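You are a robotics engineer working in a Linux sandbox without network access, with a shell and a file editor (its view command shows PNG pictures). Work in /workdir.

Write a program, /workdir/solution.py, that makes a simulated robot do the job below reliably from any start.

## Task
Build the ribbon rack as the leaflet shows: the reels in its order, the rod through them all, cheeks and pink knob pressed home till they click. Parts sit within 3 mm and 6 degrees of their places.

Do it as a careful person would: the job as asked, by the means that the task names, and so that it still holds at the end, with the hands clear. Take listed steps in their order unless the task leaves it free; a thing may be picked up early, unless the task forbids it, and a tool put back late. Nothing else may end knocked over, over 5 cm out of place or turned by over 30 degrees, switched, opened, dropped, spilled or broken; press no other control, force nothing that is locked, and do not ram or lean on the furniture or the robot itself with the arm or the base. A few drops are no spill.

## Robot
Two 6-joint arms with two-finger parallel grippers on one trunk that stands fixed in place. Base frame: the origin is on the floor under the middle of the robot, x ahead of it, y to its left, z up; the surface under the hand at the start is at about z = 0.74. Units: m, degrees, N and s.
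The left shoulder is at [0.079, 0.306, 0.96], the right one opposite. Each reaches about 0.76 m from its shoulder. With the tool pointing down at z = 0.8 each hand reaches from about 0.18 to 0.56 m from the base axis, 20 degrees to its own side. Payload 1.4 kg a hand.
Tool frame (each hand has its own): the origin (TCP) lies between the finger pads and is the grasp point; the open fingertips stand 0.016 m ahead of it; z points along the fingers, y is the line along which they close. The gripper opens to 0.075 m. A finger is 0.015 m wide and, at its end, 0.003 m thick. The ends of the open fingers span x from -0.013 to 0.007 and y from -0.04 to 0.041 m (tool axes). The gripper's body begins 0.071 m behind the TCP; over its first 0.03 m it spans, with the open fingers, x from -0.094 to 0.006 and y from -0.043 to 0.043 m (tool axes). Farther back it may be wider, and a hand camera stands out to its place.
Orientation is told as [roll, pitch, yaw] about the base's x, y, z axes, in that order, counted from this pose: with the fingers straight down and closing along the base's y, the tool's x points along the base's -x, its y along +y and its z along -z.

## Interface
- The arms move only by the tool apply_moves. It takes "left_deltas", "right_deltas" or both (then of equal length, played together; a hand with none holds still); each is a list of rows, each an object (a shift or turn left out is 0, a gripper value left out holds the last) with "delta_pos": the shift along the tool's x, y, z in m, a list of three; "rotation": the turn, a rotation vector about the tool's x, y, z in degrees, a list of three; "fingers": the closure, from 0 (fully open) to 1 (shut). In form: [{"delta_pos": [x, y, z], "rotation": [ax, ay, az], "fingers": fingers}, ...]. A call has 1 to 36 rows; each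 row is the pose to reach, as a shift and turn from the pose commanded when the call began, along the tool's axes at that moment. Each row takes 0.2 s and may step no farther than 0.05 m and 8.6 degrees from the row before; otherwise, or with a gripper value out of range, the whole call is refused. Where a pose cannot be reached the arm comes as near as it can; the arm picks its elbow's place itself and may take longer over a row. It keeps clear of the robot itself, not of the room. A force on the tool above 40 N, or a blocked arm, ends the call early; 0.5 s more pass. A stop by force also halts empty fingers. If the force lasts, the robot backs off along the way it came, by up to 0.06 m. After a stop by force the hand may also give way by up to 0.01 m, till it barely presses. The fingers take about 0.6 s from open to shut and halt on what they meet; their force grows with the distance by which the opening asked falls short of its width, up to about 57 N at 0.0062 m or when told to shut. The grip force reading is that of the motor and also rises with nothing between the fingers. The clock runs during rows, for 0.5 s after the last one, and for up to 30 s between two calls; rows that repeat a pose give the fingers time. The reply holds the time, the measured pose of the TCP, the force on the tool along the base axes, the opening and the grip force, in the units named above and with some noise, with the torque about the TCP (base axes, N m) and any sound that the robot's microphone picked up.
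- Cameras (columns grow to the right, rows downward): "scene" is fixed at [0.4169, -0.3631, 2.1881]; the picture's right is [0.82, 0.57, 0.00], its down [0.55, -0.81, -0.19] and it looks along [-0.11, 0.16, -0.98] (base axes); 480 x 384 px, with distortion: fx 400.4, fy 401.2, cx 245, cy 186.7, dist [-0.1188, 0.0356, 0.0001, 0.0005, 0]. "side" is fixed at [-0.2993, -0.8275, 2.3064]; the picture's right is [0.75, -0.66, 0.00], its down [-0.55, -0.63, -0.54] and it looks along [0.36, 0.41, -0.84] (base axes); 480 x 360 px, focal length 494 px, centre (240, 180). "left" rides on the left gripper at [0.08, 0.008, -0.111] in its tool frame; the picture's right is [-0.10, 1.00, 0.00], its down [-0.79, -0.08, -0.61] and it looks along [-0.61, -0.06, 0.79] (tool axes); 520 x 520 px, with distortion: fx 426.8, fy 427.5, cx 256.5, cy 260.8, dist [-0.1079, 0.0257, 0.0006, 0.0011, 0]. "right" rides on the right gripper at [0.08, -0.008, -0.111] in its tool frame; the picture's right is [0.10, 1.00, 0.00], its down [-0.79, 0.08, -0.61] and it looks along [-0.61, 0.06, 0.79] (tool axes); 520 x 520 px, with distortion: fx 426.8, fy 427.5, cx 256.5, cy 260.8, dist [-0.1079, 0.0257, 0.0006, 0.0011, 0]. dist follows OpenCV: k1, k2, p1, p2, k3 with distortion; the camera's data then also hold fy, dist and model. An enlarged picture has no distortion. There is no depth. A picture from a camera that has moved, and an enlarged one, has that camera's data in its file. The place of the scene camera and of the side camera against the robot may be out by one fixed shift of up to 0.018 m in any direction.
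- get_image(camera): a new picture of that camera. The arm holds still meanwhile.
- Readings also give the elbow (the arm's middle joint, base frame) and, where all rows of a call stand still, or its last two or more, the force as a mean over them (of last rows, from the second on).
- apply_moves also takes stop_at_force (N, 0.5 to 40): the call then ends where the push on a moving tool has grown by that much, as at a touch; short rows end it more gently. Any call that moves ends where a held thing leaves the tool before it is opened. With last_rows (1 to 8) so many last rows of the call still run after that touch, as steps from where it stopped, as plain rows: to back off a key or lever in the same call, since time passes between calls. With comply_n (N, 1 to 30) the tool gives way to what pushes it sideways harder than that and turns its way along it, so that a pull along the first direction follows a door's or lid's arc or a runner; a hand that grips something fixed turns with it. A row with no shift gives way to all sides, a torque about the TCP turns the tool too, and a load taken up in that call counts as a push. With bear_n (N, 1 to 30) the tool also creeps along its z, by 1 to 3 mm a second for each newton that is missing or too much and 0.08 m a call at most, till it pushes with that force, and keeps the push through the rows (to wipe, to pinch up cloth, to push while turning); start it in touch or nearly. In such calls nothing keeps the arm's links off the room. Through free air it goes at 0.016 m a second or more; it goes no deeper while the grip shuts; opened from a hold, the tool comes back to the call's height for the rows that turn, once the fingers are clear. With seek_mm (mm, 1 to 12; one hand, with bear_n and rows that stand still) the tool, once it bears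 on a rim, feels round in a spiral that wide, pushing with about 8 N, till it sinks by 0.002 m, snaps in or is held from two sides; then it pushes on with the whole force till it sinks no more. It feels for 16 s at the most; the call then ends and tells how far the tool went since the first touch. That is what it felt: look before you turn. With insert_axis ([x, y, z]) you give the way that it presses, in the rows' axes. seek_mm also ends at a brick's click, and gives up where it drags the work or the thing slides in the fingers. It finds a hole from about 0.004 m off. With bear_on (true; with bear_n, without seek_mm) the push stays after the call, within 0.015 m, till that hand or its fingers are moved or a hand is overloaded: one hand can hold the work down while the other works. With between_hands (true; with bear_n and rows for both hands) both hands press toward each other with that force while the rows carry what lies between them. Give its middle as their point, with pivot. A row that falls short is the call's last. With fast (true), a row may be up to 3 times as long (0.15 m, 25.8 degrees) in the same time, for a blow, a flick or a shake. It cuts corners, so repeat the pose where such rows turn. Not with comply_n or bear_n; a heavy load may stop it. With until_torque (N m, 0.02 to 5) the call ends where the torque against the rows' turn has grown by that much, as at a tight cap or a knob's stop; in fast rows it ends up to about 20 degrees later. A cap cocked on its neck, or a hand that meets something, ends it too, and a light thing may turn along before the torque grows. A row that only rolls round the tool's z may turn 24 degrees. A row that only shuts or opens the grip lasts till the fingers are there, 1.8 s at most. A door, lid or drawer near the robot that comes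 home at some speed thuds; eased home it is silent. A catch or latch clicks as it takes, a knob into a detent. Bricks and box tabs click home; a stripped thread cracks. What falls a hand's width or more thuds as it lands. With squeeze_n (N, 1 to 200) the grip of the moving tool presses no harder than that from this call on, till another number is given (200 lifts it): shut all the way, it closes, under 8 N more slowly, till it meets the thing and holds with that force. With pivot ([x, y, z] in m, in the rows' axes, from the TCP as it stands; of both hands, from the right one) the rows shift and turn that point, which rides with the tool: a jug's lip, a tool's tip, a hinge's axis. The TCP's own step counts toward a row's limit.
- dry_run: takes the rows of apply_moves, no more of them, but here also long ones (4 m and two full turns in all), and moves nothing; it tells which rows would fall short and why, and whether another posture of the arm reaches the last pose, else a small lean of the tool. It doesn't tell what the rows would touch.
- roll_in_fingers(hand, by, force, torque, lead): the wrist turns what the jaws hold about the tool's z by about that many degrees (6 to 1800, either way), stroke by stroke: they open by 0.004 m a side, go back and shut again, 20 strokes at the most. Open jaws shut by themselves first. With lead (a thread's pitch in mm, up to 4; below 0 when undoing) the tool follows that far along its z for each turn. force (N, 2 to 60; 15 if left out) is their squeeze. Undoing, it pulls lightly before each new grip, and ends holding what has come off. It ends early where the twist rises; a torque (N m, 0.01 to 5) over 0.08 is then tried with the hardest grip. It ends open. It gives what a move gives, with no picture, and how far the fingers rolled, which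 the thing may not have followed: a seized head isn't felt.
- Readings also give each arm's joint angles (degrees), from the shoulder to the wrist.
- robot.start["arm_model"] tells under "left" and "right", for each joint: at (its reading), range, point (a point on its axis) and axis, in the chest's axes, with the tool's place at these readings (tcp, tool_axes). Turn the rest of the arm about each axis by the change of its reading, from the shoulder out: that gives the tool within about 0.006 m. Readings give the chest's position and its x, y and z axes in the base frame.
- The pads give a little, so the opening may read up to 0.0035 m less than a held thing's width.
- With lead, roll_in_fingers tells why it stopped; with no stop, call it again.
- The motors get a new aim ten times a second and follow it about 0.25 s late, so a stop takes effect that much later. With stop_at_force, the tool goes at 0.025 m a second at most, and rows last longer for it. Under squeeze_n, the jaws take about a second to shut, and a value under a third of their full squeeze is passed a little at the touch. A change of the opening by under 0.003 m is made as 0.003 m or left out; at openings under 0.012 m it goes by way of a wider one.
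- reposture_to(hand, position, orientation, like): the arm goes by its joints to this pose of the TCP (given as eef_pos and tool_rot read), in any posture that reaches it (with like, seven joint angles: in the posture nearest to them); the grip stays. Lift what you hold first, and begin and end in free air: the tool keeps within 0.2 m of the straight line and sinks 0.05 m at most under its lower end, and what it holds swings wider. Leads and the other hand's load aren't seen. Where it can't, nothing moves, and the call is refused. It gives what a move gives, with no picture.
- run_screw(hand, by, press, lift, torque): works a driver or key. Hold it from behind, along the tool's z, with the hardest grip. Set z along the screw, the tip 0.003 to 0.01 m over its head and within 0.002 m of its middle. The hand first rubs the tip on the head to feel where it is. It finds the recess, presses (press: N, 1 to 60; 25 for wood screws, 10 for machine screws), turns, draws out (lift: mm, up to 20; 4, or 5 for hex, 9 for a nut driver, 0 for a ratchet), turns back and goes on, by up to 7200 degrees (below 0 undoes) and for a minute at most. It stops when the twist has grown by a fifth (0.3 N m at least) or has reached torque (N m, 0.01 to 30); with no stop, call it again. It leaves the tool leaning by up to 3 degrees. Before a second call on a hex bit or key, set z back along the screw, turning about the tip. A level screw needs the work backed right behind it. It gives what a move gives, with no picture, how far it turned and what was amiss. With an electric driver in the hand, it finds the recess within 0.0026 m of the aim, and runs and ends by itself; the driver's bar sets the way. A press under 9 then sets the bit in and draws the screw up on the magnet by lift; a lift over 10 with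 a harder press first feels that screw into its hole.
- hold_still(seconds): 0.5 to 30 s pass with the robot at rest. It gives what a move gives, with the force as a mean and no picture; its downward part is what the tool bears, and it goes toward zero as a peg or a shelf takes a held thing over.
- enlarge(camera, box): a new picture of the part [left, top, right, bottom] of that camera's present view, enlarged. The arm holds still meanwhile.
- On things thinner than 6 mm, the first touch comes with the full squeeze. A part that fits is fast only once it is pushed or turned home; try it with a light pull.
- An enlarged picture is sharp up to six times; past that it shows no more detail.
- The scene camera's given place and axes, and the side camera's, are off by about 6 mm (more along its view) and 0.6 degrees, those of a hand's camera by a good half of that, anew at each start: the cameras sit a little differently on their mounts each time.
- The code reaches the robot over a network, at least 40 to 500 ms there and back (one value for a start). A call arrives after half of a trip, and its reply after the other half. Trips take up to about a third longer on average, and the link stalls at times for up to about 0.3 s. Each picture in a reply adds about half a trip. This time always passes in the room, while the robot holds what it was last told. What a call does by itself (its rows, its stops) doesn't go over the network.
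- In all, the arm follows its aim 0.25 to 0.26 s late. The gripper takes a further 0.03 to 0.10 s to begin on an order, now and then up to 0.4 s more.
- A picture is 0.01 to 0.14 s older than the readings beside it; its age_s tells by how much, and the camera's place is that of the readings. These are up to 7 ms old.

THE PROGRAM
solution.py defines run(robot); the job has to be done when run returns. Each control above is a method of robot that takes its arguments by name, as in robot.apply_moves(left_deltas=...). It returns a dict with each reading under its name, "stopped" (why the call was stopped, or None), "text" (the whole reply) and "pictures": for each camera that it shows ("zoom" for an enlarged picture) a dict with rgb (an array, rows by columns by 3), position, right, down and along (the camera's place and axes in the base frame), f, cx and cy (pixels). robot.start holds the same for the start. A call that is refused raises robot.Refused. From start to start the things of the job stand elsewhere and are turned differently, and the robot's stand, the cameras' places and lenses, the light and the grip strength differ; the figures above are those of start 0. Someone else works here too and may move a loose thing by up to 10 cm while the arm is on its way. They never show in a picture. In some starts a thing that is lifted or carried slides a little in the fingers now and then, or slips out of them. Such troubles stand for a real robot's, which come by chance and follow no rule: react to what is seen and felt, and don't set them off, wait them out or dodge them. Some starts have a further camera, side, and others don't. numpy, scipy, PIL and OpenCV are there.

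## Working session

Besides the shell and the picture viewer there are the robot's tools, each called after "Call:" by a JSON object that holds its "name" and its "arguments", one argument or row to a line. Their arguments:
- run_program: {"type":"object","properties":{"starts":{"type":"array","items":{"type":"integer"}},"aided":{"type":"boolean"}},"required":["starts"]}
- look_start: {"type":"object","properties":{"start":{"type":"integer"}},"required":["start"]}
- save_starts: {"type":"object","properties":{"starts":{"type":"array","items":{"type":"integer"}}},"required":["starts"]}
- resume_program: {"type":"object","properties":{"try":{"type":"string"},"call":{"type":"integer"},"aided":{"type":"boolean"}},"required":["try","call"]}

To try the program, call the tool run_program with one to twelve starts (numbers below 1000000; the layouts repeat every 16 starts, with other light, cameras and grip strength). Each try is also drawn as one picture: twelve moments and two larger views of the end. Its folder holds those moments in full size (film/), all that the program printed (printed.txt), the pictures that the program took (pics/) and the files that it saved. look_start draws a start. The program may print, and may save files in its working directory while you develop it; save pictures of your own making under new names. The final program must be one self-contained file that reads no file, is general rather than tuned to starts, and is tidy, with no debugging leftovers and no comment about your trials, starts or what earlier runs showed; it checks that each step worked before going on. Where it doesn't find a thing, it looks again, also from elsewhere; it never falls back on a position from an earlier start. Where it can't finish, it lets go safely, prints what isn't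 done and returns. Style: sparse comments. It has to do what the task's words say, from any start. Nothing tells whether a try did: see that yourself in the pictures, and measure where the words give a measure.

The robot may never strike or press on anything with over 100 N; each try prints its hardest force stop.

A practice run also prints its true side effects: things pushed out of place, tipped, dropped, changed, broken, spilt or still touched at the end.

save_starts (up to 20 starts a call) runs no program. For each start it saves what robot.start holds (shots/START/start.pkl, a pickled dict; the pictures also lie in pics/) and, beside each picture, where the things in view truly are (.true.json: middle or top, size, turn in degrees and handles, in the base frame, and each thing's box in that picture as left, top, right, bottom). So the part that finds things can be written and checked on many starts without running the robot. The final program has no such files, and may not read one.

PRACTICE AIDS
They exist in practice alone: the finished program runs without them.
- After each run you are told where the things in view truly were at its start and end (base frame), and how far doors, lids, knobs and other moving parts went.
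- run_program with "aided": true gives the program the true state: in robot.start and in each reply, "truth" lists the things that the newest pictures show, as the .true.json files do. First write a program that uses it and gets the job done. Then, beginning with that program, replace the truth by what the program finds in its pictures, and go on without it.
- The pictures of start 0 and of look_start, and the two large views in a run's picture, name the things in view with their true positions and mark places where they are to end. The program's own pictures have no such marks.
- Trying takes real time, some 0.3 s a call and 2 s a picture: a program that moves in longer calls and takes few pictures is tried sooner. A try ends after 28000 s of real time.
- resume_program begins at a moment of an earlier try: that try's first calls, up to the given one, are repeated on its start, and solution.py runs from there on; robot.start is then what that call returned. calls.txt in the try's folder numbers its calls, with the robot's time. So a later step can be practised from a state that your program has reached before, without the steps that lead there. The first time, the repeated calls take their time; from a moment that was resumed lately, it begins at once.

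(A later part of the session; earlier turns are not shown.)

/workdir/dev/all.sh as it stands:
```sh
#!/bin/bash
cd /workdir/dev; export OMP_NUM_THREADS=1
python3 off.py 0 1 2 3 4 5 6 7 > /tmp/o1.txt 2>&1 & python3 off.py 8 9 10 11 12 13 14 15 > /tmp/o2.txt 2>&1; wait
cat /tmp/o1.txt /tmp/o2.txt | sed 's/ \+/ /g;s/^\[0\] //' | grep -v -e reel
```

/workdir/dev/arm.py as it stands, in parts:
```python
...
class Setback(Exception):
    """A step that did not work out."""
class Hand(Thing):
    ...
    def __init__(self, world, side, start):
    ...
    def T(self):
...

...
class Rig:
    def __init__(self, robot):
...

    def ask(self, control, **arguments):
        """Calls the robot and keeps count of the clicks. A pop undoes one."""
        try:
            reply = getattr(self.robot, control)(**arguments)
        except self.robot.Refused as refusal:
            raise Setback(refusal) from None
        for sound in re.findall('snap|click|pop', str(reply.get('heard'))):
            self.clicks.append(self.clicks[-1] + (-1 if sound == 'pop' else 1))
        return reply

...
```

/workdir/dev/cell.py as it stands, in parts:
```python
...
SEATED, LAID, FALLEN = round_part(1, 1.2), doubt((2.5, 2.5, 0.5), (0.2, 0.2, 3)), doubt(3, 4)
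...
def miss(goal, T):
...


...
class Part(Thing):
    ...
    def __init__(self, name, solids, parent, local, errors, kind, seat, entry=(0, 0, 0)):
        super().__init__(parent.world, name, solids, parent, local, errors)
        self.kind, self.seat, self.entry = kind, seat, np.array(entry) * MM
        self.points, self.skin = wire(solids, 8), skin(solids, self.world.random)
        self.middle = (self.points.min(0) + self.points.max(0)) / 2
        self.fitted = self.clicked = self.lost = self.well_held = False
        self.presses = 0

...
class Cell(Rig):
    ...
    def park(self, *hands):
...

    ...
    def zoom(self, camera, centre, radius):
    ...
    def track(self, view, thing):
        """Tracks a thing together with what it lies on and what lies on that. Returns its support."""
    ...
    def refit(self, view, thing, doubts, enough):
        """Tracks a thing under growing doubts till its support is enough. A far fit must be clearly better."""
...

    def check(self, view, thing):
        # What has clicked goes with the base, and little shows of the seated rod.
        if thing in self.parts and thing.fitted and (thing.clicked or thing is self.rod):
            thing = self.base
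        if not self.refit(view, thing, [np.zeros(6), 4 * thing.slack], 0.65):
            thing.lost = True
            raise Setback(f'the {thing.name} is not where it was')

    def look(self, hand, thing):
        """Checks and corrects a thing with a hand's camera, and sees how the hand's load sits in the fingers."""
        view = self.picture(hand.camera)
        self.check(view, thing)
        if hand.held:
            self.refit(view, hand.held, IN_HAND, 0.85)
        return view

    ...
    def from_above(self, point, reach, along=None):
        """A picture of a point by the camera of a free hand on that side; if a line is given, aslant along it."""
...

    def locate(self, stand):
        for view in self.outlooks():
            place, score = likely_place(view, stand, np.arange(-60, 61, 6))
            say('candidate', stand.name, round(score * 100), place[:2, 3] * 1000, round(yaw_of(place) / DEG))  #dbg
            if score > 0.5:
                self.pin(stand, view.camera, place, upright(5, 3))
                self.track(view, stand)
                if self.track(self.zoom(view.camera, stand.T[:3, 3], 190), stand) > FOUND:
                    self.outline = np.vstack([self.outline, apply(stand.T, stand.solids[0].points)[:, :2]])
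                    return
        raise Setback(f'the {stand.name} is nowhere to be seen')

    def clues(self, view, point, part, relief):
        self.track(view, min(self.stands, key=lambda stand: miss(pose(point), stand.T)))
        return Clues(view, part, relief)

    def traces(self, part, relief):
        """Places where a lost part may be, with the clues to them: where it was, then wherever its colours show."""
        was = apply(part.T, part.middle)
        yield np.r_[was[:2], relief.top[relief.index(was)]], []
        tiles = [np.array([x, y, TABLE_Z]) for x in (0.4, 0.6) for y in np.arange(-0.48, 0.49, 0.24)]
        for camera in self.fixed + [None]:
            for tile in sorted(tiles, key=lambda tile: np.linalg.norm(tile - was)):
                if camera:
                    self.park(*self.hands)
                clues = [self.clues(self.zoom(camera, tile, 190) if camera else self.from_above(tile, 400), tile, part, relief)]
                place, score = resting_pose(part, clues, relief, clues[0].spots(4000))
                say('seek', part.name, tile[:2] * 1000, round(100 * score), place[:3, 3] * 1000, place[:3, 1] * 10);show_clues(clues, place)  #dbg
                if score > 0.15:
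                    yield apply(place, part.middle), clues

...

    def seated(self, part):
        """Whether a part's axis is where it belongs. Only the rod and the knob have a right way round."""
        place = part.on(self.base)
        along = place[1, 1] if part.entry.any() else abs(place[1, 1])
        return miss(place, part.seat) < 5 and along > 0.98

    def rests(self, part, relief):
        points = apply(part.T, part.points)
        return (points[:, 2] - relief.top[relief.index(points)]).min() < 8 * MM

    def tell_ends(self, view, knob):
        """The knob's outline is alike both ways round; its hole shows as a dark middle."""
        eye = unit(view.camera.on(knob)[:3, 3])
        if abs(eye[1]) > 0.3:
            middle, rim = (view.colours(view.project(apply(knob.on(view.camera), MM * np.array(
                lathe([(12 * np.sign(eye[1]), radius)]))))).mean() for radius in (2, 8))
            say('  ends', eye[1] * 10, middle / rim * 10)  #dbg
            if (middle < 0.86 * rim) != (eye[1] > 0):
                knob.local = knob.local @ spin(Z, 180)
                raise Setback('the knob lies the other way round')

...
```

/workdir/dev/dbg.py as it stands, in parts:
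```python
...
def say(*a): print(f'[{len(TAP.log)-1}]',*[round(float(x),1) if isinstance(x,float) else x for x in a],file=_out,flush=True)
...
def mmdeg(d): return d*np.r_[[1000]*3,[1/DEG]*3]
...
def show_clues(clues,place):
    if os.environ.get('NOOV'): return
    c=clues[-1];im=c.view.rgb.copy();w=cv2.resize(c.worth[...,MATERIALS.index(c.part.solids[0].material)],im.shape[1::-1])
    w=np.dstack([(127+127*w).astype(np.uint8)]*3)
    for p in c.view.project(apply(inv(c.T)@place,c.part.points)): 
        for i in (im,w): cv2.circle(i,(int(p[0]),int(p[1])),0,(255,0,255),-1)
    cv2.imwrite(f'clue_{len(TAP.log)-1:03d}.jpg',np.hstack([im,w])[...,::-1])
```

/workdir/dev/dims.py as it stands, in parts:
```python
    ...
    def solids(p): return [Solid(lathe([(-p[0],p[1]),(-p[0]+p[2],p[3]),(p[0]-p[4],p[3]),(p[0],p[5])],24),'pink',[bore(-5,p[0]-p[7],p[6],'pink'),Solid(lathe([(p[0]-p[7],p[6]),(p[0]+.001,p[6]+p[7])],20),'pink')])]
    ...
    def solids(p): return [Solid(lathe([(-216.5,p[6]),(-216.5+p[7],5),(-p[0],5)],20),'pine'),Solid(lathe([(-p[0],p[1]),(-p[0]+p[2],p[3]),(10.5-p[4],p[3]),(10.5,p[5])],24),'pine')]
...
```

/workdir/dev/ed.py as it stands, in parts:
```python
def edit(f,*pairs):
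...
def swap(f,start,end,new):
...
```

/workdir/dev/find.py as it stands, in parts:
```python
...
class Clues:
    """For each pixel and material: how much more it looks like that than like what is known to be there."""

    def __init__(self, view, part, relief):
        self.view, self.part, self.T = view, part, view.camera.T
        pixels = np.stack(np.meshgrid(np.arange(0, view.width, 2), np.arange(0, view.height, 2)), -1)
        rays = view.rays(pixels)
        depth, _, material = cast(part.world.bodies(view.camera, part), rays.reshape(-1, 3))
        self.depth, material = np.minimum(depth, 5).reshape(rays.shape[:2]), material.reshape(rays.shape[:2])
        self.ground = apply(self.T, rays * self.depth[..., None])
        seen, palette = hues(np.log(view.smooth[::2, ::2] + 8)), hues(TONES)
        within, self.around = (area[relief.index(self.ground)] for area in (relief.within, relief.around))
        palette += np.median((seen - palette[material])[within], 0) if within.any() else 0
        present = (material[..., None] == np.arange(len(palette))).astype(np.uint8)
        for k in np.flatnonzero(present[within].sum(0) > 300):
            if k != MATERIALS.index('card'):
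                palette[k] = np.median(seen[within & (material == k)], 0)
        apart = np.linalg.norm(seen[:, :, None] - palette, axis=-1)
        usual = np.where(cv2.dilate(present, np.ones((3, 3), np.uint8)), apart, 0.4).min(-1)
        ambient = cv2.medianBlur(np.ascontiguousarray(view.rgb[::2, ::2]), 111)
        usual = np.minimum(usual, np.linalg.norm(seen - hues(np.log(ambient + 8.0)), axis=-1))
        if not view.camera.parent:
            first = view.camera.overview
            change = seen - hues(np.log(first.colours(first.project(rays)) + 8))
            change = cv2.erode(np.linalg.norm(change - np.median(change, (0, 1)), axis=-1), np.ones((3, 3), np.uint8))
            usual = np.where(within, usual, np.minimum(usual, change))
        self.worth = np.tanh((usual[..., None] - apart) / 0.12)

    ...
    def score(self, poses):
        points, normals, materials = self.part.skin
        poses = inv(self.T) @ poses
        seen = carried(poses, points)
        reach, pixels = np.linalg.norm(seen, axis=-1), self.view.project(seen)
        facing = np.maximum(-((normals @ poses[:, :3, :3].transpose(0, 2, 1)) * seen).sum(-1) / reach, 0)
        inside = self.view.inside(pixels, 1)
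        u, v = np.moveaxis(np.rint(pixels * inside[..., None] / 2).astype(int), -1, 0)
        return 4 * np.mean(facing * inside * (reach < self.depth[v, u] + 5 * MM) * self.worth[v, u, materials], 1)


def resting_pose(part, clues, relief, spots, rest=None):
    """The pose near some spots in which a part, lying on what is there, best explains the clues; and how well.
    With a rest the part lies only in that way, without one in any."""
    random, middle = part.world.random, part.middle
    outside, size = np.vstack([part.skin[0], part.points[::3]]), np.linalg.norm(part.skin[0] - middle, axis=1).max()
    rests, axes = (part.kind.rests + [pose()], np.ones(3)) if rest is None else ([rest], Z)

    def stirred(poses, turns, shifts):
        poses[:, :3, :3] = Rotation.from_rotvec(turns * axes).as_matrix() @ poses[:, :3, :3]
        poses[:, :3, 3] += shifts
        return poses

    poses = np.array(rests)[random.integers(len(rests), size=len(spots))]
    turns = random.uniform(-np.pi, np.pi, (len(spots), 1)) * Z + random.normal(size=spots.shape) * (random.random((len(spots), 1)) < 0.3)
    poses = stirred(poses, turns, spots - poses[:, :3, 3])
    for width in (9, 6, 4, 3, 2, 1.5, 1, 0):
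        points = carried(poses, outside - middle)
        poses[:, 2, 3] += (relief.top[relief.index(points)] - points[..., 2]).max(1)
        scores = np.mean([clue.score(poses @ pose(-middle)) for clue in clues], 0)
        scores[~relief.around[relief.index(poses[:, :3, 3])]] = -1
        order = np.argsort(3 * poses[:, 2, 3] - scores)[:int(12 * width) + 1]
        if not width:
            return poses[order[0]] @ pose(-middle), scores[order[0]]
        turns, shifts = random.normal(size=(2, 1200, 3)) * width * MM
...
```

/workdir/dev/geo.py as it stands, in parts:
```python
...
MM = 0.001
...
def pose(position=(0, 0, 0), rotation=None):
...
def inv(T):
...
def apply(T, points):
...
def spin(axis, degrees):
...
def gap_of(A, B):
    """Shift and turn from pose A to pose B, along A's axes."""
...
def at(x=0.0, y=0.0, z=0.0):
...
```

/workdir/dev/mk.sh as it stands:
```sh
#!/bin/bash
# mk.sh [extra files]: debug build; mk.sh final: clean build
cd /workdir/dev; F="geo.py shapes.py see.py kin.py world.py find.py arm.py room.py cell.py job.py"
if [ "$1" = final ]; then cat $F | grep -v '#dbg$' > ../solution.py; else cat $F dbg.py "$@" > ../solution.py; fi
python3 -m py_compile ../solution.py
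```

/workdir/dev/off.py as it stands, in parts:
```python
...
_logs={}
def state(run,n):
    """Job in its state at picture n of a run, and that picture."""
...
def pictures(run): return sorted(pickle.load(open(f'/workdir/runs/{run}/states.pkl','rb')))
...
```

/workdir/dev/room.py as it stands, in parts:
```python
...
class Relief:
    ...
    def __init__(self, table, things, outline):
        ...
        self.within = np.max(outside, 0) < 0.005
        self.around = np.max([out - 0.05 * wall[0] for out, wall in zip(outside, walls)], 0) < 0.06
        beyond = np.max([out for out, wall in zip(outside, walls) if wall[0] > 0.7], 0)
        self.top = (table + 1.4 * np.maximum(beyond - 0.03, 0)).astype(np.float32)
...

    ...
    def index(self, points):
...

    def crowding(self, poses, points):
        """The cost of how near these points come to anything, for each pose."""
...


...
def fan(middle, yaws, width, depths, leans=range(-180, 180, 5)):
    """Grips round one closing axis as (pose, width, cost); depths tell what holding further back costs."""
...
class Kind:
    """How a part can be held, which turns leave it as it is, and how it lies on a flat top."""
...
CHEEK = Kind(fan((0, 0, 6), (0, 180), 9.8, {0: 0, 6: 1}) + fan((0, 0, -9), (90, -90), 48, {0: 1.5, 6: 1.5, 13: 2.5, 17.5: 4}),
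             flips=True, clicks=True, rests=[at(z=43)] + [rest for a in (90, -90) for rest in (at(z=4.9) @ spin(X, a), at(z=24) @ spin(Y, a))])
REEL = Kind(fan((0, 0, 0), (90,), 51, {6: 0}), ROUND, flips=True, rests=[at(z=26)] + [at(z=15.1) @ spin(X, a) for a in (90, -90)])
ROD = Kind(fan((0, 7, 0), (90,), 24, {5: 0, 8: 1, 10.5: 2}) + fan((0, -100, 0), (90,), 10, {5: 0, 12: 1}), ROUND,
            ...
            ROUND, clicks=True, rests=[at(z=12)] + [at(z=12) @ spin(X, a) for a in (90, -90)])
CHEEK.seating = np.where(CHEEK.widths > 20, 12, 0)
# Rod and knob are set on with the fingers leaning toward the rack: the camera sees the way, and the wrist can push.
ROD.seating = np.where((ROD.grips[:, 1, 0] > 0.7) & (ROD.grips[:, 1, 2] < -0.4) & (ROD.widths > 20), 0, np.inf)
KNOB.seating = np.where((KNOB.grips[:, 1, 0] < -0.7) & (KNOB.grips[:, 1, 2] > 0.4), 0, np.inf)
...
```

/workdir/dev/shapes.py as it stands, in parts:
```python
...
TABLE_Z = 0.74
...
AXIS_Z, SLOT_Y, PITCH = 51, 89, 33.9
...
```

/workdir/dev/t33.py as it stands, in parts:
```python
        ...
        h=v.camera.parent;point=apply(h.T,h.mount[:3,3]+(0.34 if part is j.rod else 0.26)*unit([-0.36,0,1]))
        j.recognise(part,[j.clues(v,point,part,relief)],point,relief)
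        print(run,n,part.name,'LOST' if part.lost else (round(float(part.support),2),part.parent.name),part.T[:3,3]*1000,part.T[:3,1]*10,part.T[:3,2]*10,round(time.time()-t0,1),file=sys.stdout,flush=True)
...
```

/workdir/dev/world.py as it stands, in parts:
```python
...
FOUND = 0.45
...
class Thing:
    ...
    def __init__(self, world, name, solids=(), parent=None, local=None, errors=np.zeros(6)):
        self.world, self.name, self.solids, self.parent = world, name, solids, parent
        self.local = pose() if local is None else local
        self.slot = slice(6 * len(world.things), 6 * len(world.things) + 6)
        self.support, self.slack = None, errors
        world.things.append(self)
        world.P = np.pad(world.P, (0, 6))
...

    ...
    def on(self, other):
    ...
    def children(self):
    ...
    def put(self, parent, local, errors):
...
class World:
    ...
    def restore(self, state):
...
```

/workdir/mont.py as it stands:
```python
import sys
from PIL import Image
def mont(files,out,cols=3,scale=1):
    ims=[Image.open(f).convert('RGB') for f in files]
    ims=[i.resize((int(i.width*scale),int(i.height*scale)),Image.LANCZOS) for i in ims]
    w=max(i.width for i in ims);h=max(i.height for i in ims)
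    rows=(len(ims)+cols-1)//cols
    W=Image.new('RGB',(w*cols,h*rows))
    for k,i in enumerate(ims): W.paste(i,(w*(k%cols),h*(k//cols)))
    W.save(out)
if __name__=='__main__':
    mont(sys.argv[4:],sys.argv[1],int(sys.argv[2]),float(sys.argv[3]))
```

```bash
cd /workdir/dev; grep -H SHIFT ../runs/033*/out.txt | cut -c8-; grep -v -e lag -e guess ../runs/033_start59/out.txt | awk '/SHIFT/{f=1} f' | sed 's/ \+/ /g;s/\[ /[/g' | grep -v -e corner -e press | cut -c1-130 | head -40; echo ...;  grep -v -e lag -e guess ../runs/033_start59/out.txt | grep -B4 -A22 -m1 "SETBACK the left" | sed 's/ \+/ /g;s/\[ /[/g' | cut -c1-130
```

```text
/033_start55/out.txt:[10] SHIFT base 25.5 262.4
...
[93] left [-0. 0.2 0.5 -0.3 0. 0.4]
[93] route left cheek 16.7 4.6 left yaw 18 lean 20 slope 1 9.8 False
[96] ~left: frame board=0.12 left cheek=0.00 moved [-0. 0. -0. 0. -0. -0.] 0.2s
[96] ~left: frame board=0.10 left cheek=0.00 moved [0. -0. -0. 0. -0. -0.] 0.2s
[96] SETBACK the left cheek is not where it was
[98] candidate base 73 [392. 14.] 6
[98] ~scene: base=0.84 right cheek=1.00 moved [-7.9 0.9 0. -0. 0. -1. ] 0.1s
[99] ~scene: base=0.83 right cheek=1.00 moved [0.3 0.1 0.1 0. 0. -0. ] 0.1s
[100] candidate frame board 87 [518. 326.] 18
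[100] ~scene: frame board=0.83 rod=0.98 moved [-0.1 2.2 -0. -0. 0. 0.1] 0.1s
[101] ~scene: frame board=0.86 rod=1.00 knob=0.99 moved [0.1 -0.8 -0. -0. -0. -0. ] 0.1s
[102] candidate reel board 80 [503. -295.] -6
[102] ~scene: reel board=0.95 red reel=0.79 yellow reel=0.64 green reel=1.00 blue reel=0.75 purple reel=0.90 moved [0.2 3.7 -0.1 0
[103] ~scene: reel board=0.88 red reel=0.95 yellow reel=0.99 green reel=1.00 blue reel=0.98 purple reel=0.97 moved [0.3 1. -0. 0. 
[104] ~left: left=0.70 moved [0. 0. -0. 0. 0. 0.] 0.1s
[105] ~right: right=0.72 moved [-0.1 -0. 0. 0. -0. -0. ] 0.1s
[107] ~left: frame board=0.27 knob=0.00 moved [-0. 0. -0. 0. 0. 0.] 0.2s
[107] ~left: frame board=0.30 left cheek=0.23 knob=0.00 moved [0. 0. -0. -0. 0. 0.] 0.3s
[107] ~left: frame board=0.30 left cheek=0.18 knob=0.00 moved [0. 0. -0. -0. 0. 0.] 0.3s
[107] ~left: left cheek=0.00 moved [0. -0. -0. -0. -0. 0.] 0.1s
[107] ~left: left cheek=0.02 moved [-0.1 -0.2 0.2 -0. -0. -0. ] 0.1s
[107] ~left: left cheek=0.12 moved [-0. -0.2 -0.2 -0.2 -1.7 -0.2] 0.1s
[107] ~left: left cheek=0.17 moved [-0.7 -0.1 -1.4 0.2 -1.5 0.3] 0.1s
[107] ~left: left cheek=0.14 moved [-0.1 -0. -0. 0. -0. 0. ] 0.1s
[107] ~left: left cheek=0.28 moved [-3.9 1.7 -2. -0. -0.3 0.5] 0.1s
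[107] ~left: left cheek=0.13 moved [0.1 0.1 0.1 -0.2 -0.9 -0.1] 0.1s
[107] ~left: left cheek=0.42 moved [-1.1 0.9 -0.9 1.3 -1.3 1.1] 0.1s
```

```bash
cd /workdir/runs/033_start59; grep -v -e lag -e guess out.txt | sed 's/ \+/ /g;s/\[ /[/g' | grep -v -e corner -e press | cut -c1-130 | sed -n 9,50p; ls ov_*.jpg | tr '\n' ' '
```

```text
[7] ~scene: reel board=0.88 red reel=0.92 yellow reel=0.97 green reel=1.00 blue reel=1.00 purple reel=0.97 moved [0.2 0.6 -0.4 0. 
[8] ~left: left=0.79 moved [3.7 1.1 0.4 0.2 0.1 -0.2] 0.2s
[9] ~right: right=0.79 moved [1.8 -2.4 0.8 0.2 -0. 0.3] 0.3s
[9] station 148 13.4 28.9 -> 1.0 15.4 15.4 [499.2 39.2] 2 [374.2 14.2] 6
[9] handle left 4.1 yaw 2 lean 20 slope 0
[11] ~left: base=0.66 moved [65.7 -33.6 5.7 -2.5 -1.9 -1.1] 0.5s
[13] ~left: base=0.68 moved [1.8 0.5 2.1 0.1 -0. 0.1] 0.3s
[14] reach [-0.2 0.2 1. -0. -0.1 0.2]
[15] grasped base 2.7 [-0.4 -0.1 -0.2 0.1 -0.1 -0. ]
[20] ~left: base=0.64 moved [2.8 4.7 -0.3 -0. -0.2 0.5] 0.4s
[20] ~left: base=0.87 moved [2.8 -28.9 -0.3 0.1 -0.2 0.6] 0.5s
[20] drawn [20.2 9.4 -0.2 0. 0. 2.4]
[20] route right cheek 16.2 5.7 left yaw 18 lean 30 slope 1 9.8 False
[22] ~left: frame board=0.25 right cheek=0.00 left cheek=0.00 moved [-0.1 0.1 -0. -0. 0. 0. ] 0.2s
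[22] ~left: frame board=0.25 right cheek=0.00 left cheek=0.00 moved [-0.1 0.1 -0. -0. -0. 0. ] 0.2s
[22] SETBACK the right cheek is not where it was
[24] candidate base 80 [503. -31.] 6
[24] ~scene: base=0.80 moved [-2.5 2.4 0. -0. -0. 2.2] 0.1s
[25] ~scene: base=0.82 moved [0.2 -0. 0. 0. -0. -0. ] 0.1s
[26] candidate frame board 84 [518. 326.] 18
[26] ~scene: frame board=0.85 left cheek=0.73 rod=0.93 moved [1.6 1.6 -0.1 -0. 0. -0.4] 0.1s
[27] ~scene: frame board=0.86 left cheek=0.88 rod=0.99 knob=0.99 moved [0.1 -0.8 -0.1 -0. -0. 0. ] 0.1s
[28] candidate reel board 79 [500. -295.] -6
[28] ~scene: reel board=0.96 red reel=0.86 yellow reel=0.82 green reel=1.00 blue reel=0.92 purple reel=0.75 moved [-0.9 3.9 -0.2 0
[29] ~scene: reel board=0.87 red reel=0.99 yellow reel=0.99 green reel=0.98 blue reel=0.97 purple reel=0.97 moved [0.4 0.9 -0. 0. 
[30] ~left: left=0.73 moved [-0.1 0. 0.1 0. -0. 0. ] 0.1s
[31] ~right: right=0.80 moved [-0. -0. 0. 0. -0. 0.] 0.1s
[33] ~left: frame board=0.42 left cheek=0.01 moved [-0. 0. -0. 0. -0. -0.] 0.3s
[33] ~left: frame board=0.42 right cheek=0.12 left cheek=0.05 moved [-0. 0. -0. 0. -0. -0.] 0.3s
[33] ~left: frame board=0.43 right cheek=0.52 left cheek=0.05 moved [-16.8 6.5 -12.6 0.9 2.2 0.3] 0.3s
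[33] ~left: right cheek=0.07 moved [0. -0. -0. -0. 0. 0.] 0.1s
[33] ~left: right cheek=0.09 moved [0.9 -0.4 -0.6 -0.8 0. 0.2] 0.1s
[33] ~left: right cheek=0.32 moved [-0. -0.1 -0.4 0. 0.4 -0.2] 0.1s
[33] ~left: right cheek=0.37 moved [0.3 1.6 -3.4 0.1 0.6 0.2] 0.1s
[33] ~left: right cheek=0.07 moved [0.2 -0.1 -0.1 -0.2 0. -0. ] 0.1s
[33] ~left: right cheek=0.11 moved [-0.6 -0.4 -5.3 -0.7 0.8 -0.2] 0.1s
[33] ~left: right cheek=0.28 moved [-0. -0.6 -0.2 -0. -0.3 -0.1] 0.1s
[33] ~left: right cheek=0.45 moved [0.3 2.9 -5.4 0. 0.8 0.3] 0.1s
[33] ~left: right cheek=0.11 moved [0. -0. 0. -0.1 -0. 0. ] 0.1s
[33] ~left: right cheek=0.15 moved [0.1 -0. -0.1 -0. -0.4 0.1] 0.1s
[33] ~left: right cheek=0.13 moved [-0. -0. -0. -0. -0. 0.] 0.1s
[33] ~left: right cheek=0.18 moved [-1.4 -4.9 2.1 -0.3 -1.7 0.6] 0.1s
ov_002.jpg ov_003.jpg ov_004.jpg ov_005.jpg ov_006.jpg ov_007.jpg ov_008.jpg ov_009.jpg ov_011.jpg ov_013.jpg ov_020.jpg ov_022.jpg ov_024.jpg ov_025.jpg ov_026.jpg ov_027.jpg ov_028.jpg ov_029.jpg ov_030.jpg ov_031.jpg ov_033.jpg ov_035.jpg ov_037.jpg ov_039.jpg ov_041.jpg ov_043.jpg ov_046.jpg ov_048.jpg ov_055.jpg ov_058.jpg ov_060.jpg ov_063.jpg ov_066.jpg ov_071.jpg ov_074.jpg ov_075.jpg ov_077.jpg ov_078.jpg ov_083.jpg ov_093.jpg ov_096.jpg ov_098.jpg ov_099.jpg ov_100.jpg ov_101.jpg ov_102.jpg ov_103.jpg ov_104.jpg ov_105.jpg ov_107.jpg ov_109.jpg ov_111.jpg ov_113.jpg ov_116.jpg ov_118.jpg ov_120.jpg ov_122.jpg ov_125.jpg ov_128.jpg ov_130.jpg ov_133.jpg ov_135.jpg ov_137.jpg ov_138.jpg ov_139.jpg ov_140.jpg ov_141.jpg ov_142.jpg ov_143.jpg ov_144.jpg ov_146.jpg ov_148.jpg ov_150.jpg ov_152.jpg ov_154.jpg ov_156.jpg ov_158.jpg ov_160.jpg ov_163.jpg ov_166.jpg ov_168.jpg ov_171.jpg ov_173.jpg 
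```

```bash
cd /workdir/runs/033_start59; python3 ../../mont.py /tmp/m.png 3 0.68 ov_011.jpg ov_013.jpg ov_020.jpg ov_022.jpg ov_033.jpg ov_096.jpg; cd ../../dev; cat > t34.py <<'E'
from off import *
import off
run=sys.argv[1]
for n in map(int,sys.argv[2:]):
    j,v=state(run,n);P=j.world.P
    print(n,v.camera.name,'L',np.degrees(j.left.offset),np.degrees(np.sqrt(np.diag(P[j.left.slot,j.left.slot]))),'R',np.degrees(j.right.offset),'cam',mmdeg(gap_of(j.left.mount,j.left.camera.local)),'scene',mmdeg(gap_of(j.fixed[0].overview.T,j.fixed[0].local)),'table',(j.table.T[2,3]*1000).round(1),[(s.T[:2,3]*1000).round() for s in j.stands],file=sys.stdout)
E
OMP_NUM_THREADS=1 NOOV=1 python3 t34.py 033_start59 11 13 20 22 33 96 | sed 's/ \+/ /g;s/\[ /[/g;s/array//g'
```

```text
11 left L [0. 0. 0. 0. 0. 0.] [1.4 1.4 1.4 1.9 1.9 2.5] R [0. 0. 0. 0. 0. 0.] cam [-1. 3.1 2. -0.1 0.1 0.3] scene [0.7 0.7 12.1 0.3 0. -0. ] table 741.4 [([499., 39.]), ([466., 345.]), ([448., -272.])]
13 left L [0.6 -0.9 1.8 2.3 1.4 1.3] [0.9 0.8 1.2 0.8 0.5 1.1] R [0. 0. 0. 0. 0. 0.] cam [-1. 3.1 2. -0.1 0.1 0.3] scene [-10.7 48.5 -3.4 0.3 0.1 0.1] table 740.9 [([549., 21.]), ([516., 327.]), ([497., -290.])]
20 left L [0.7 -0.2 1. 2.4 1.3 1.3] [0.9 0.7 1. 0.8 0.5 0.9] R [0. 0. 0. 0. 0. 0.] cam [-1. 3.1 2. -0.1 0.1 0.3] scene [-11.9 51. -3.6 0.3 0.1 0.1] table 740.3 [([444., 1.]), ([518., 325.]), ([499., -292.])]
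22 left L [0.7 -0.1 0.9 2.5 1.1 1. ] [0.8 0.7 0.9 0.8 0.4 0.9] R [0. 0. 0. 0. 0. 0.] cam [-1. 3.1 2. -0.1 0.1 0.3] scene [-9.9 51.9 -3.7 0.3 0.1 0.1] table 740.1 [([445., 6.]), ([519., 327.]), ([500., -290.])]
33 left L [0.7 -0.1 0.9 2.5 1.1 1. ] [0.9 0.8 1. 0.9 0.6 1. ] R [0. 0. 0. 0. 0. 0.] cam [-1.1 3.1 1.9 -0.1 0.1 0.3] scene [-10.1 52.2 -3.8 0.3 0.1 0.1] table 740.1 [([500., -29.]), ([519., 327.]), ([500., -290.])]
96 left L [-1. 2.2 -2.2 2.9 0.9 0.1] [0.5 0.7 0.9 0.6 0.3 0.7] R [-1.2 0.8 -0.2 1. -1. -1.5] cam [-1.1 3.1 1.9 -0. 0.1 0.3] scene [-7.5 55.5 -0.4 0.3 -0.1 -0.4] table 736.0 [([347., 17.]), ([518., 327.]), ([504., -290.])]
```

View /tmp/m.png

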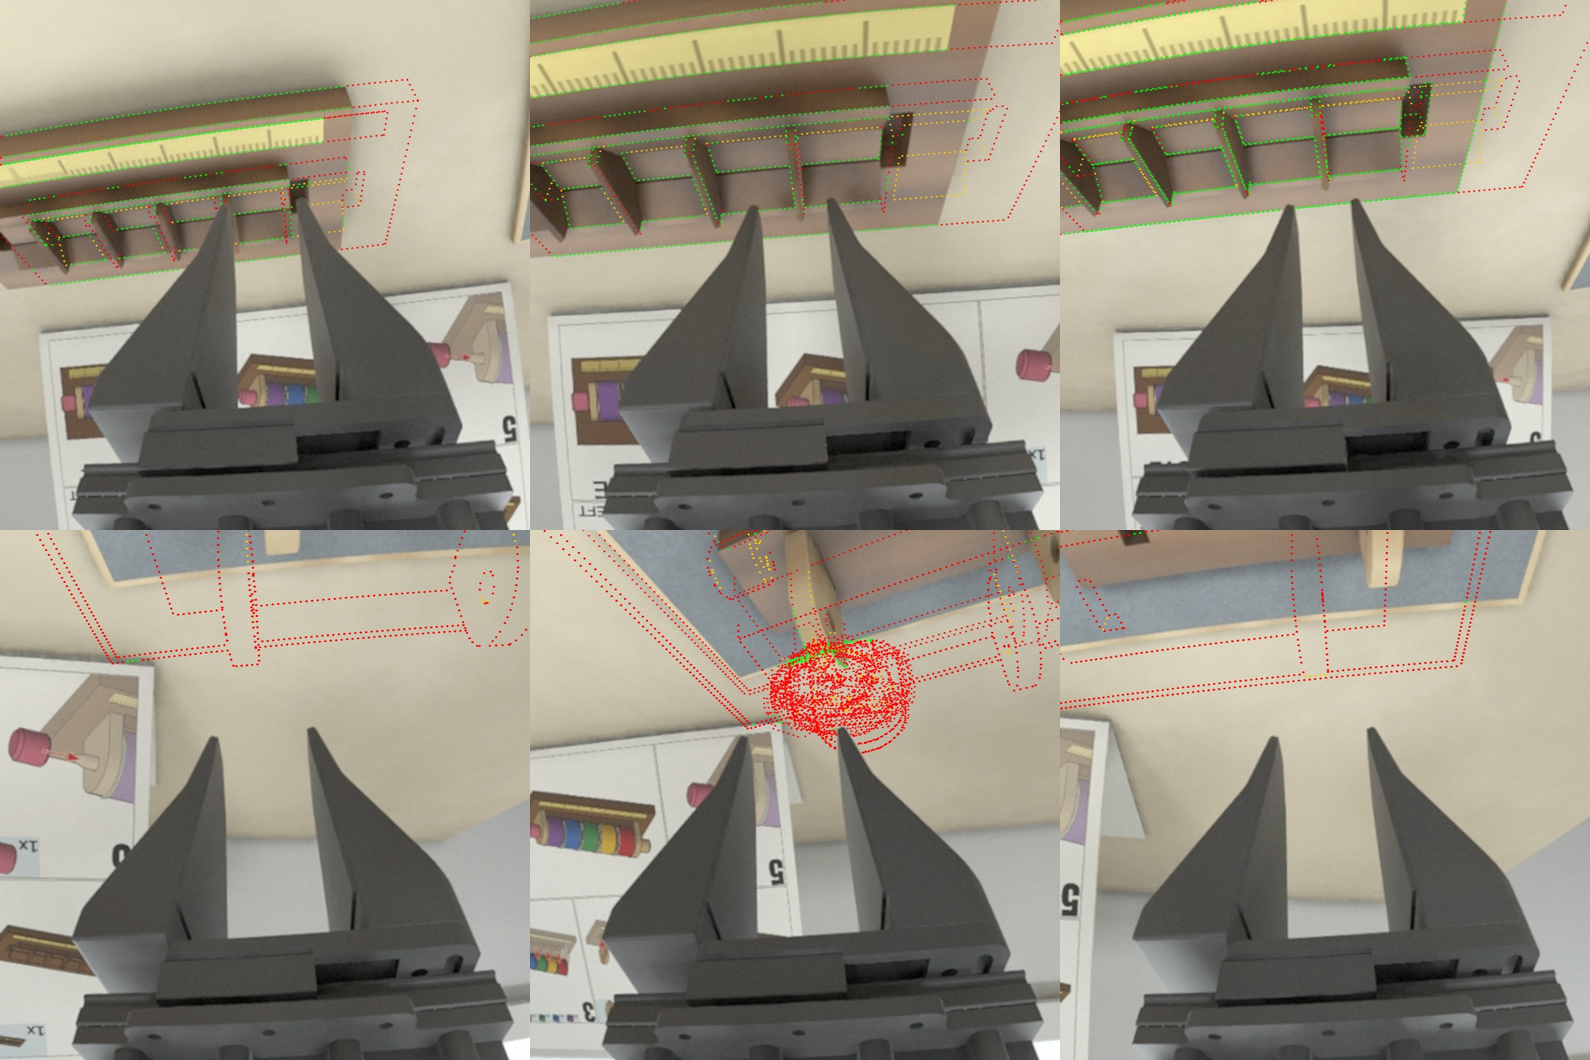

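```bash
cd /workdir/dev; python3 - <<'E'
from ed import *
edit('world.py',("""        self.local = pose() if local is None else local
""","""        self.first = self.local = pose() if local is None else local
"""),("""        self.support, self.slack = None, errors
""","""        self.support, self.slack, self.lost = None, errors, False
"""))
edit('arm.py',("""    def ask(self, control, **arguments):
""","""    def forget(self):
        \"\"\"Drops what was learnt about the errors of the arms and the fixed cameras.\"\"\"
        for thing in self.hands + self.fixed + [self.world.table]:
            thing.put(None, thing.first, thing.slack)
        for hand in self.hands:
            hand.offset = np.zeros(6)

    def ask(self, control, **arguments):
"""))
edit('cell.py',("self.fitted = self.clicked = self.lost = self.well_held = False","self.fitted = self.clicked = self.well_held = False"))
swap('cell.py','    def check(self','    def look(self','''    def a_bay_off(self, view):
        """The bays repeat, so a base that was moved may seem to fit in a wrong place."""
        state, support, rivals = self.world.state(), self.base.support or 0, []
        for bays in (-2, -1, 1, 2):
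            self.base.local = self.base.local @ at(y=bays * PITCH)
            rivals.append(self.track(view, self.base))
            self.world.restore(state)
        say('  rivals', support * 100, np.array(rivals) * 100)  #dbg
        return max(rivals) > support + 0.08

    def check(self, view, thing):
        # What has clicked goes with the base, and little shows of the seated rod.
        if thing in self.parts and thing.fitted and (thing.clicked or thing is self.rod):
            thing = self.base
        start, expected = self.world.state(), thing.on(view.camera)
        found = self.refit(view, thing, [np.zeros(6), 4 * thing.slack], 0.65)
        if found and thing is self.base and miss(expected, thing.on(view.camera)) > 6:
            found = not self.a_bay_off(view)
        if not found:
            if thing.parent in self.stands and (thing.parent.support or 1) < FOUND:
                thing = thing.parent
            self.world.restore(start)
            thing.lost = True
            raise Setback(f'the {thing.name} is not where it was')

''')
edit('cell.py',("""                    self.outline = np.vstack([self.outline, apply(stand.T, stand.solids[0].points)[:, :2]])
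                    return
""","""                    return self.note_place(stand)
"""),
("""    def locate(self, stand):
""","""    def note_place(self, thing):
        thing.lost = False
        self.outline = np.vstack([self.outline, apply(thing.T, thing.solids[0].points)[:, :2]])

    def locate(self, stand):
"""),
("""        self.park(*self.hands)
        for stand in self.stands:
""","""        self.park(*self.hands)
        if any(thing.lost for thing in self.world.things) and self.setbacks.count(self.setbacks[-1]) > 1:
            self.forget()
            say('FORGET')  #dbg
        for stand in self.stands:
"""))
swap('cell.py','    def clues(self','    def seated(','''    def clues(self, view, point, part):
        stand = min(self.stands, key=lambda stand: miss(pose(point), stand.T))
        self.refit(view, stand, [np.zeros(6), stand.slack], 0.65)
        return Clues(view, part, stand, self.relief(part))

    def traces(self, part):
        """Places where a lost part may be, with the clues to them: where it was, then wherever its colours show."""
        was, relief = apply(part.T, part.middle), self.relief()
        yield np.r_[was[:2], relief.top[relief.index(was)]], []
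        tiles = [np.array([x, y, TABLE_Z]) for x in (0.4, 0.6) for y in np.arange(-0.48, 0.49, 0.24)]
        for camera in self.fixed + [None]:
            for tile in sorted(tiles, key=lambda tile: np.linalg.norm(tile - was)):
                if camera:
                    self.park(*self.hands)
                clues = [self.clues(self.zoom(camera, tile, 190) if camera else self.from_above(tile, 400), tile, part)]
                place, score = resting_pose(part, clues, clues[0].spots(4000))
                say('seek', part.name, tile[:2] * 1000, round(100 * score), place[:3, 3] * 1000, place[:3, 1] * 10);show_clues(clues, place)  #dbg
                if score > 0.15:
                    yield apply(place, part.middle), clues

    def recognise(self, part, clues, point):
        """Fits a part to the last of the clues' pictures: as it was, and lying in each way near a point."""
        close, start, fits = clues[-1], self.world.state(), []
        spots = np.vstack([close.spots(1500), point + self.world.random.normal(size=(1500, 3)) * 0.01])
        spots = spots[np.linalg.norm(spots - point, axis=1) < 0.12]
        guesses = [(0.05, part.parent, part.local, part.slack)]
        for rest in [None, None] + part.kind.rests:
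            place, _ = resting_pose(part, clues, spots, rest)
            middle = pose(apply(place, part.middle))
            guesses += [(-0.08 * (rest is None), self.table, inv(self.table.T) @ middle @ spin(Z, yaw) @ inv(middle) @ place, FALLEN)
                        for yaw in (0, 180)]
        for favour, *guess in guesses:
            part.lost = False
            part.put(*guess)
            self.refit(close.view, part, [np.zeros(6), 2 * FALLEN], 0.8)
            support, score = part.support or 0, np.mean([clue.score(part.T[None]) for clue in clues])
            say('     guess', round(support * 100), round(score * 100), part.T[:3, 3] * 1000, part.T[:3, 1] * 10, part.T[:3, 2] * 10)  #dbg
            if support + 0.3 * min(score, 0.3) > 0.65 and close.relief.bears(apply(part.T, part.points)):
                fits.append((support + favour + 0.3 * score, self.world.state()))
            self.world.restore(start)
        if fits:
            self.world.restore(max(fits, key=lambda fit: fit[0])[1])
        say('  close', len(fits), part.T[:3, 3] * 1000, part.T[:3, 1] * 10, part.T[:3, 2] * 10);show_clues([close], part.T if fits else place)  #dbg

    def seek(self, part):
        """Finds a lost part again and makes sure of it with a hand's camera, from two sides."""
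        reach = 340 if part is self.rod else 260
        for point, clues in self.traces(part):
            clues.append(self.clues(self.from_above(point, reach), point, part))
            self.recognise(part, clues, point)
            if not part.lost:
                point = apply(part.T, part.middle)
                clues.append(self.clues(self.from_above(point, reach, part.T[:3, 1]), point, part))
                self.recognise(part, clues, point)
                say('  found', part.parent.name, part.T[:3, 3] * 1000, part.T[:3, 1] * 10, part.T[:3, 2] * 10)  #dbg
                part.fitted = self.seated(part)
                if part.fitted:
                    part.put(self.base, part.seat, SEATED)
                return self.note_place(part)
        raise Setback(f'the {part.name} is nowhere to be seen')

''')
swap('cell.py','    def rests(self','    def tell_ends','')
edit('room.py',("""        self.around = np.max([out - 0.05 * wall[0] for out, wall in zip(outside, walls)], 0) < 0.06
""","""        self.around = np.max([out - 0.07 * wall[0] for out, wall in zip(outside, walls)], 0) < 0.08
"""),
("""    def crowding(self""","""    def bears(self, points):
        return (points[:, 2] - self.top[self.index(points)]).min() < 8 * MM

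    def crowding(self"""),
("""REEL = Kind(fan((0, 0, 0), (90,), 51, {6: 0}), ROUND, flips=True,""","""REEL = Kind(fan((0, 0, 0), (90,), 51, {6: 0}) + fan((0, 0, 0), (0, 180), 30, {17: 3}, (0, 5)),
            ROUND, flips=True,"""),
("""CHEEK.seating = np.where(CHEEK.widths > 20, 12, 0)
""","""CHEEK.seating = np.where(CHEEK.widths > 20, 12, 0)
REEL.seating = np.where(REEL.widths > 40, 0, np.inf)
"""))
edit('find.py',("""    def __init__(self, view, part, relief):
        self.view, self.part, self.T = view, part, view.camera.T
""","""    def __init__(self, view, part, stand, relief):
        self.view, self.part, self.stand, self.relief, self.eye = view, part, stand, relief, view.camera.on(stand)
"""),("apply(self.T, rays","apply(view.camera.T, rays"),("poses = inv(self.T) @ poses","poses = inv(self.stand.T @ self.eye) @ poses"),
("def resting_pose(part, clues, relief, spots, rest=None):","def resting_pose(part, clues, spots, rest=None):"),
("    random, middle = part.world.random, part.middle\n","    random, middle, relief = part.world.random, part.middle, clues[-1].relief\n"))
edit('dbg.py',("inv(c.T)@place","inv(c.stand.T@c.eye)@place"))
edit('t33.py',("j.recognise(part,[j.clues(v,point,part,relief)],point,relief)","j.recognise(part,[j.clues(v,point,part)],point)"))
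E
./mk.sh; cat > t35.py <<'E'
# false alarms of the bay test on recorded pictures
import os;os.environ['NOOV']='1'
import off
from off import *
off._out=open('/dev/null','w')
for run in sys.argv[1:]:
    cnt=0;worst=-1
    for n in pictures(run):
        j,v=state(run,n)
        if v.camera.parent is None or j.base.T[0,3]>3 or miss(v.camera.T,j.base.T)>380: continue
        e=j.base.on(v.camera)
        if not j.refit(v,j.base,[np.zeros(6),4*j.base.slack],0.65): continue
        d=miss(e,j.base.on(v.camera))
        if d<5: continue
        st,s=j.world.state(),j.base.support;r=[]
        for b in (-2,-1,1,2):
            j.base.local=j.base.local@at(y=b*PITCH);r.append(j.track(v,j.base));j.world.restore(st)
        cnt+=1;worst=max(worst,max(r)-s)
        if max(r)>s-0.03: print(' ',run,n,v.camera.name,round(d),round(s*100),np.array(r)*100,len(j.base.children()),file=sys.stdout,flush=True)
    print(run,cnt,round(worst,2),file=sys.stdout,flush=True);off._logs.clear()
E
export OMP_NUM_THREADS=1; timeout 560 python3 t35.py 033_start59 031_start1 031_start13 031_start40 031_start41 031_start8 > /tmp/a.txt 2>&1 & timeout 560 python3 t35.py 031_start2 031_start36 030_start44 031_start3 030_start37 031_start43 > /tmp/b.txt 2>&1; wait; cat /tmp/a.txt /tmp/b.txt
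```

```text
  033_start59 11 left 75 66 [71.9 78.2 53.8 42. ] 0
  033_start59 20 left 6 65 [66.1 86.4 57.5 45.5] 0
033_start59 9 0.21
  031_start1 112 right 8 92 [81.7 86.4 89.8 90.1] 3
031_start1 6 -0.01
  031_start13 111 right 6 91 [76.6 84.9 90.4 91. ] 3
031_start13 7 0.0
031_start40 3 -0.03
031_start41 6 -0.09
  031_start8 147 right 7 91 [87.1 89.4 93.8 79.7] 4
031_start2 8 -0.05
031_start36 3 -0.03
030_start44 3 -0.1
031_start3 5 -0.08
030_start37 3 -0.15
031_start43 2 -0.14
```

```bash
cd /workdir/dev; grep -n "def a_bay_off\|def forget\|def note_place\|def bears\|REEL.seating" *.py | grep -v "^t[0-9]"; ./mk.sh && export OMP_NUM_THREADS=1; cp /tmp/o1_old.txt /tmp/oo1.txt; ./all.sh > /tmp/all_new.txt; diff <(cat /tmp/o1_old.txt /tmp/o2_old.txt | grep -v '^[0-9]') <(cat /tmp/o1.txt /tmp/o2.txt | grep -v '^[0-9]') | sed 's/ \+/ /g' | cut -c1-120 | head -30; grep '^[0-9]' /tmp/all_old.txt | tr '\n' ';'; echo; grep '^[0-9]' /tmp/all_new.txt | tr '\n' ';'
```

```text
arm.py:149:    def forget(self):
cell.py:156:    def a_bay_off(self, view):
cell.py:211:    def note_place(self, thing):
room.py:55:    def bears(self, points):
room.py:102:REEL.seating = np.where(REEL.widths > 40, 0, np.inf)
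2c2
< [0] station 242 17.2 25.7 -> 4.7 inf 23.0 [ 454. -146.] 0 [379. -71.] -30
---
> [0] station 242 17.2 26.9 -> 4.7 inf 24.3 [ 454. -146.] 0 [379. -71.] -30
5c5
< [0] station 150 inf 0.0 -> 23.7 0.0 0.0 [379. -71.] -30 [379. -71.] -5
---
> [0] station 150 inf 0.0 -> 24.9 0.0 0.0 [379. -71.] -30 [379. -71.] -5
11c11
< [0] route rod 4.2 4.2 left yaw -102 lean 25 slope -10 24 True
---
> [0] route rod 5.5 5.5 left yaw -102 lean 23 slope -20 24 True
26c26
< [0] station 164 35.3 76.4 -> 1.1 48.0 35.5 [564. 40.] -4 [439. 90.] 6
---
> [0] station 164 35.3 80.2 -> 1.1 51.9 39.4 [564. 40.] -4 [439. 90.] 6
29c29
< [0] station 90 48.0 0.0 -> 35.5 0.0 0.0 [439. 90.] 6 [439. 15.] 6
---
> [0] station 90 51.9 0.0 -> 39.4 0.0 0.0 [439. 90.] 6 [439. 15.] 6
32c32
< [0] route green reel 5.0 5.0 right yaw 91 lean 40 slope 0 51 True
---
> [0] route green reel 5.3 5.3 right yaw 91 lean 10 slope -10 51 True
35c35
< [0] route rod 4.7 4.7 left yaw -84 lean 25 slope -10 24 True
---
> [0] route rod 8.6 8.6 left yaw -84 lean 25 slope -10 24 True
38c38
< [0] station 191 13.8 inf -> 0.5 21.6 19.8 [509. 20.] -22 [384. 20.] 0
18.2 16.3;14.2 23.3;11.2 10.3;10.0 10.3;15.9 17.6;11.8 10.0;10.3 15.7;8.4 14.9;8.1 13.2;10.0 18.3;12.5 25.3;9.8 10.4;8.7 18.1;13.6 20.4;12.0 12.0;6.7 15.7;
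15.8 10.4;13.7 20.0;10.7 8.5;12.3 12.8;18.1 17.8;9.6 9.9;8.2 15.3;8.0 11.2;8.9 8.4;6.5 15.9;13.4 17.1;8.4 11.5;9.6 20.1;14.8 15.7;8.9 13.1;9.0 13.2;
```

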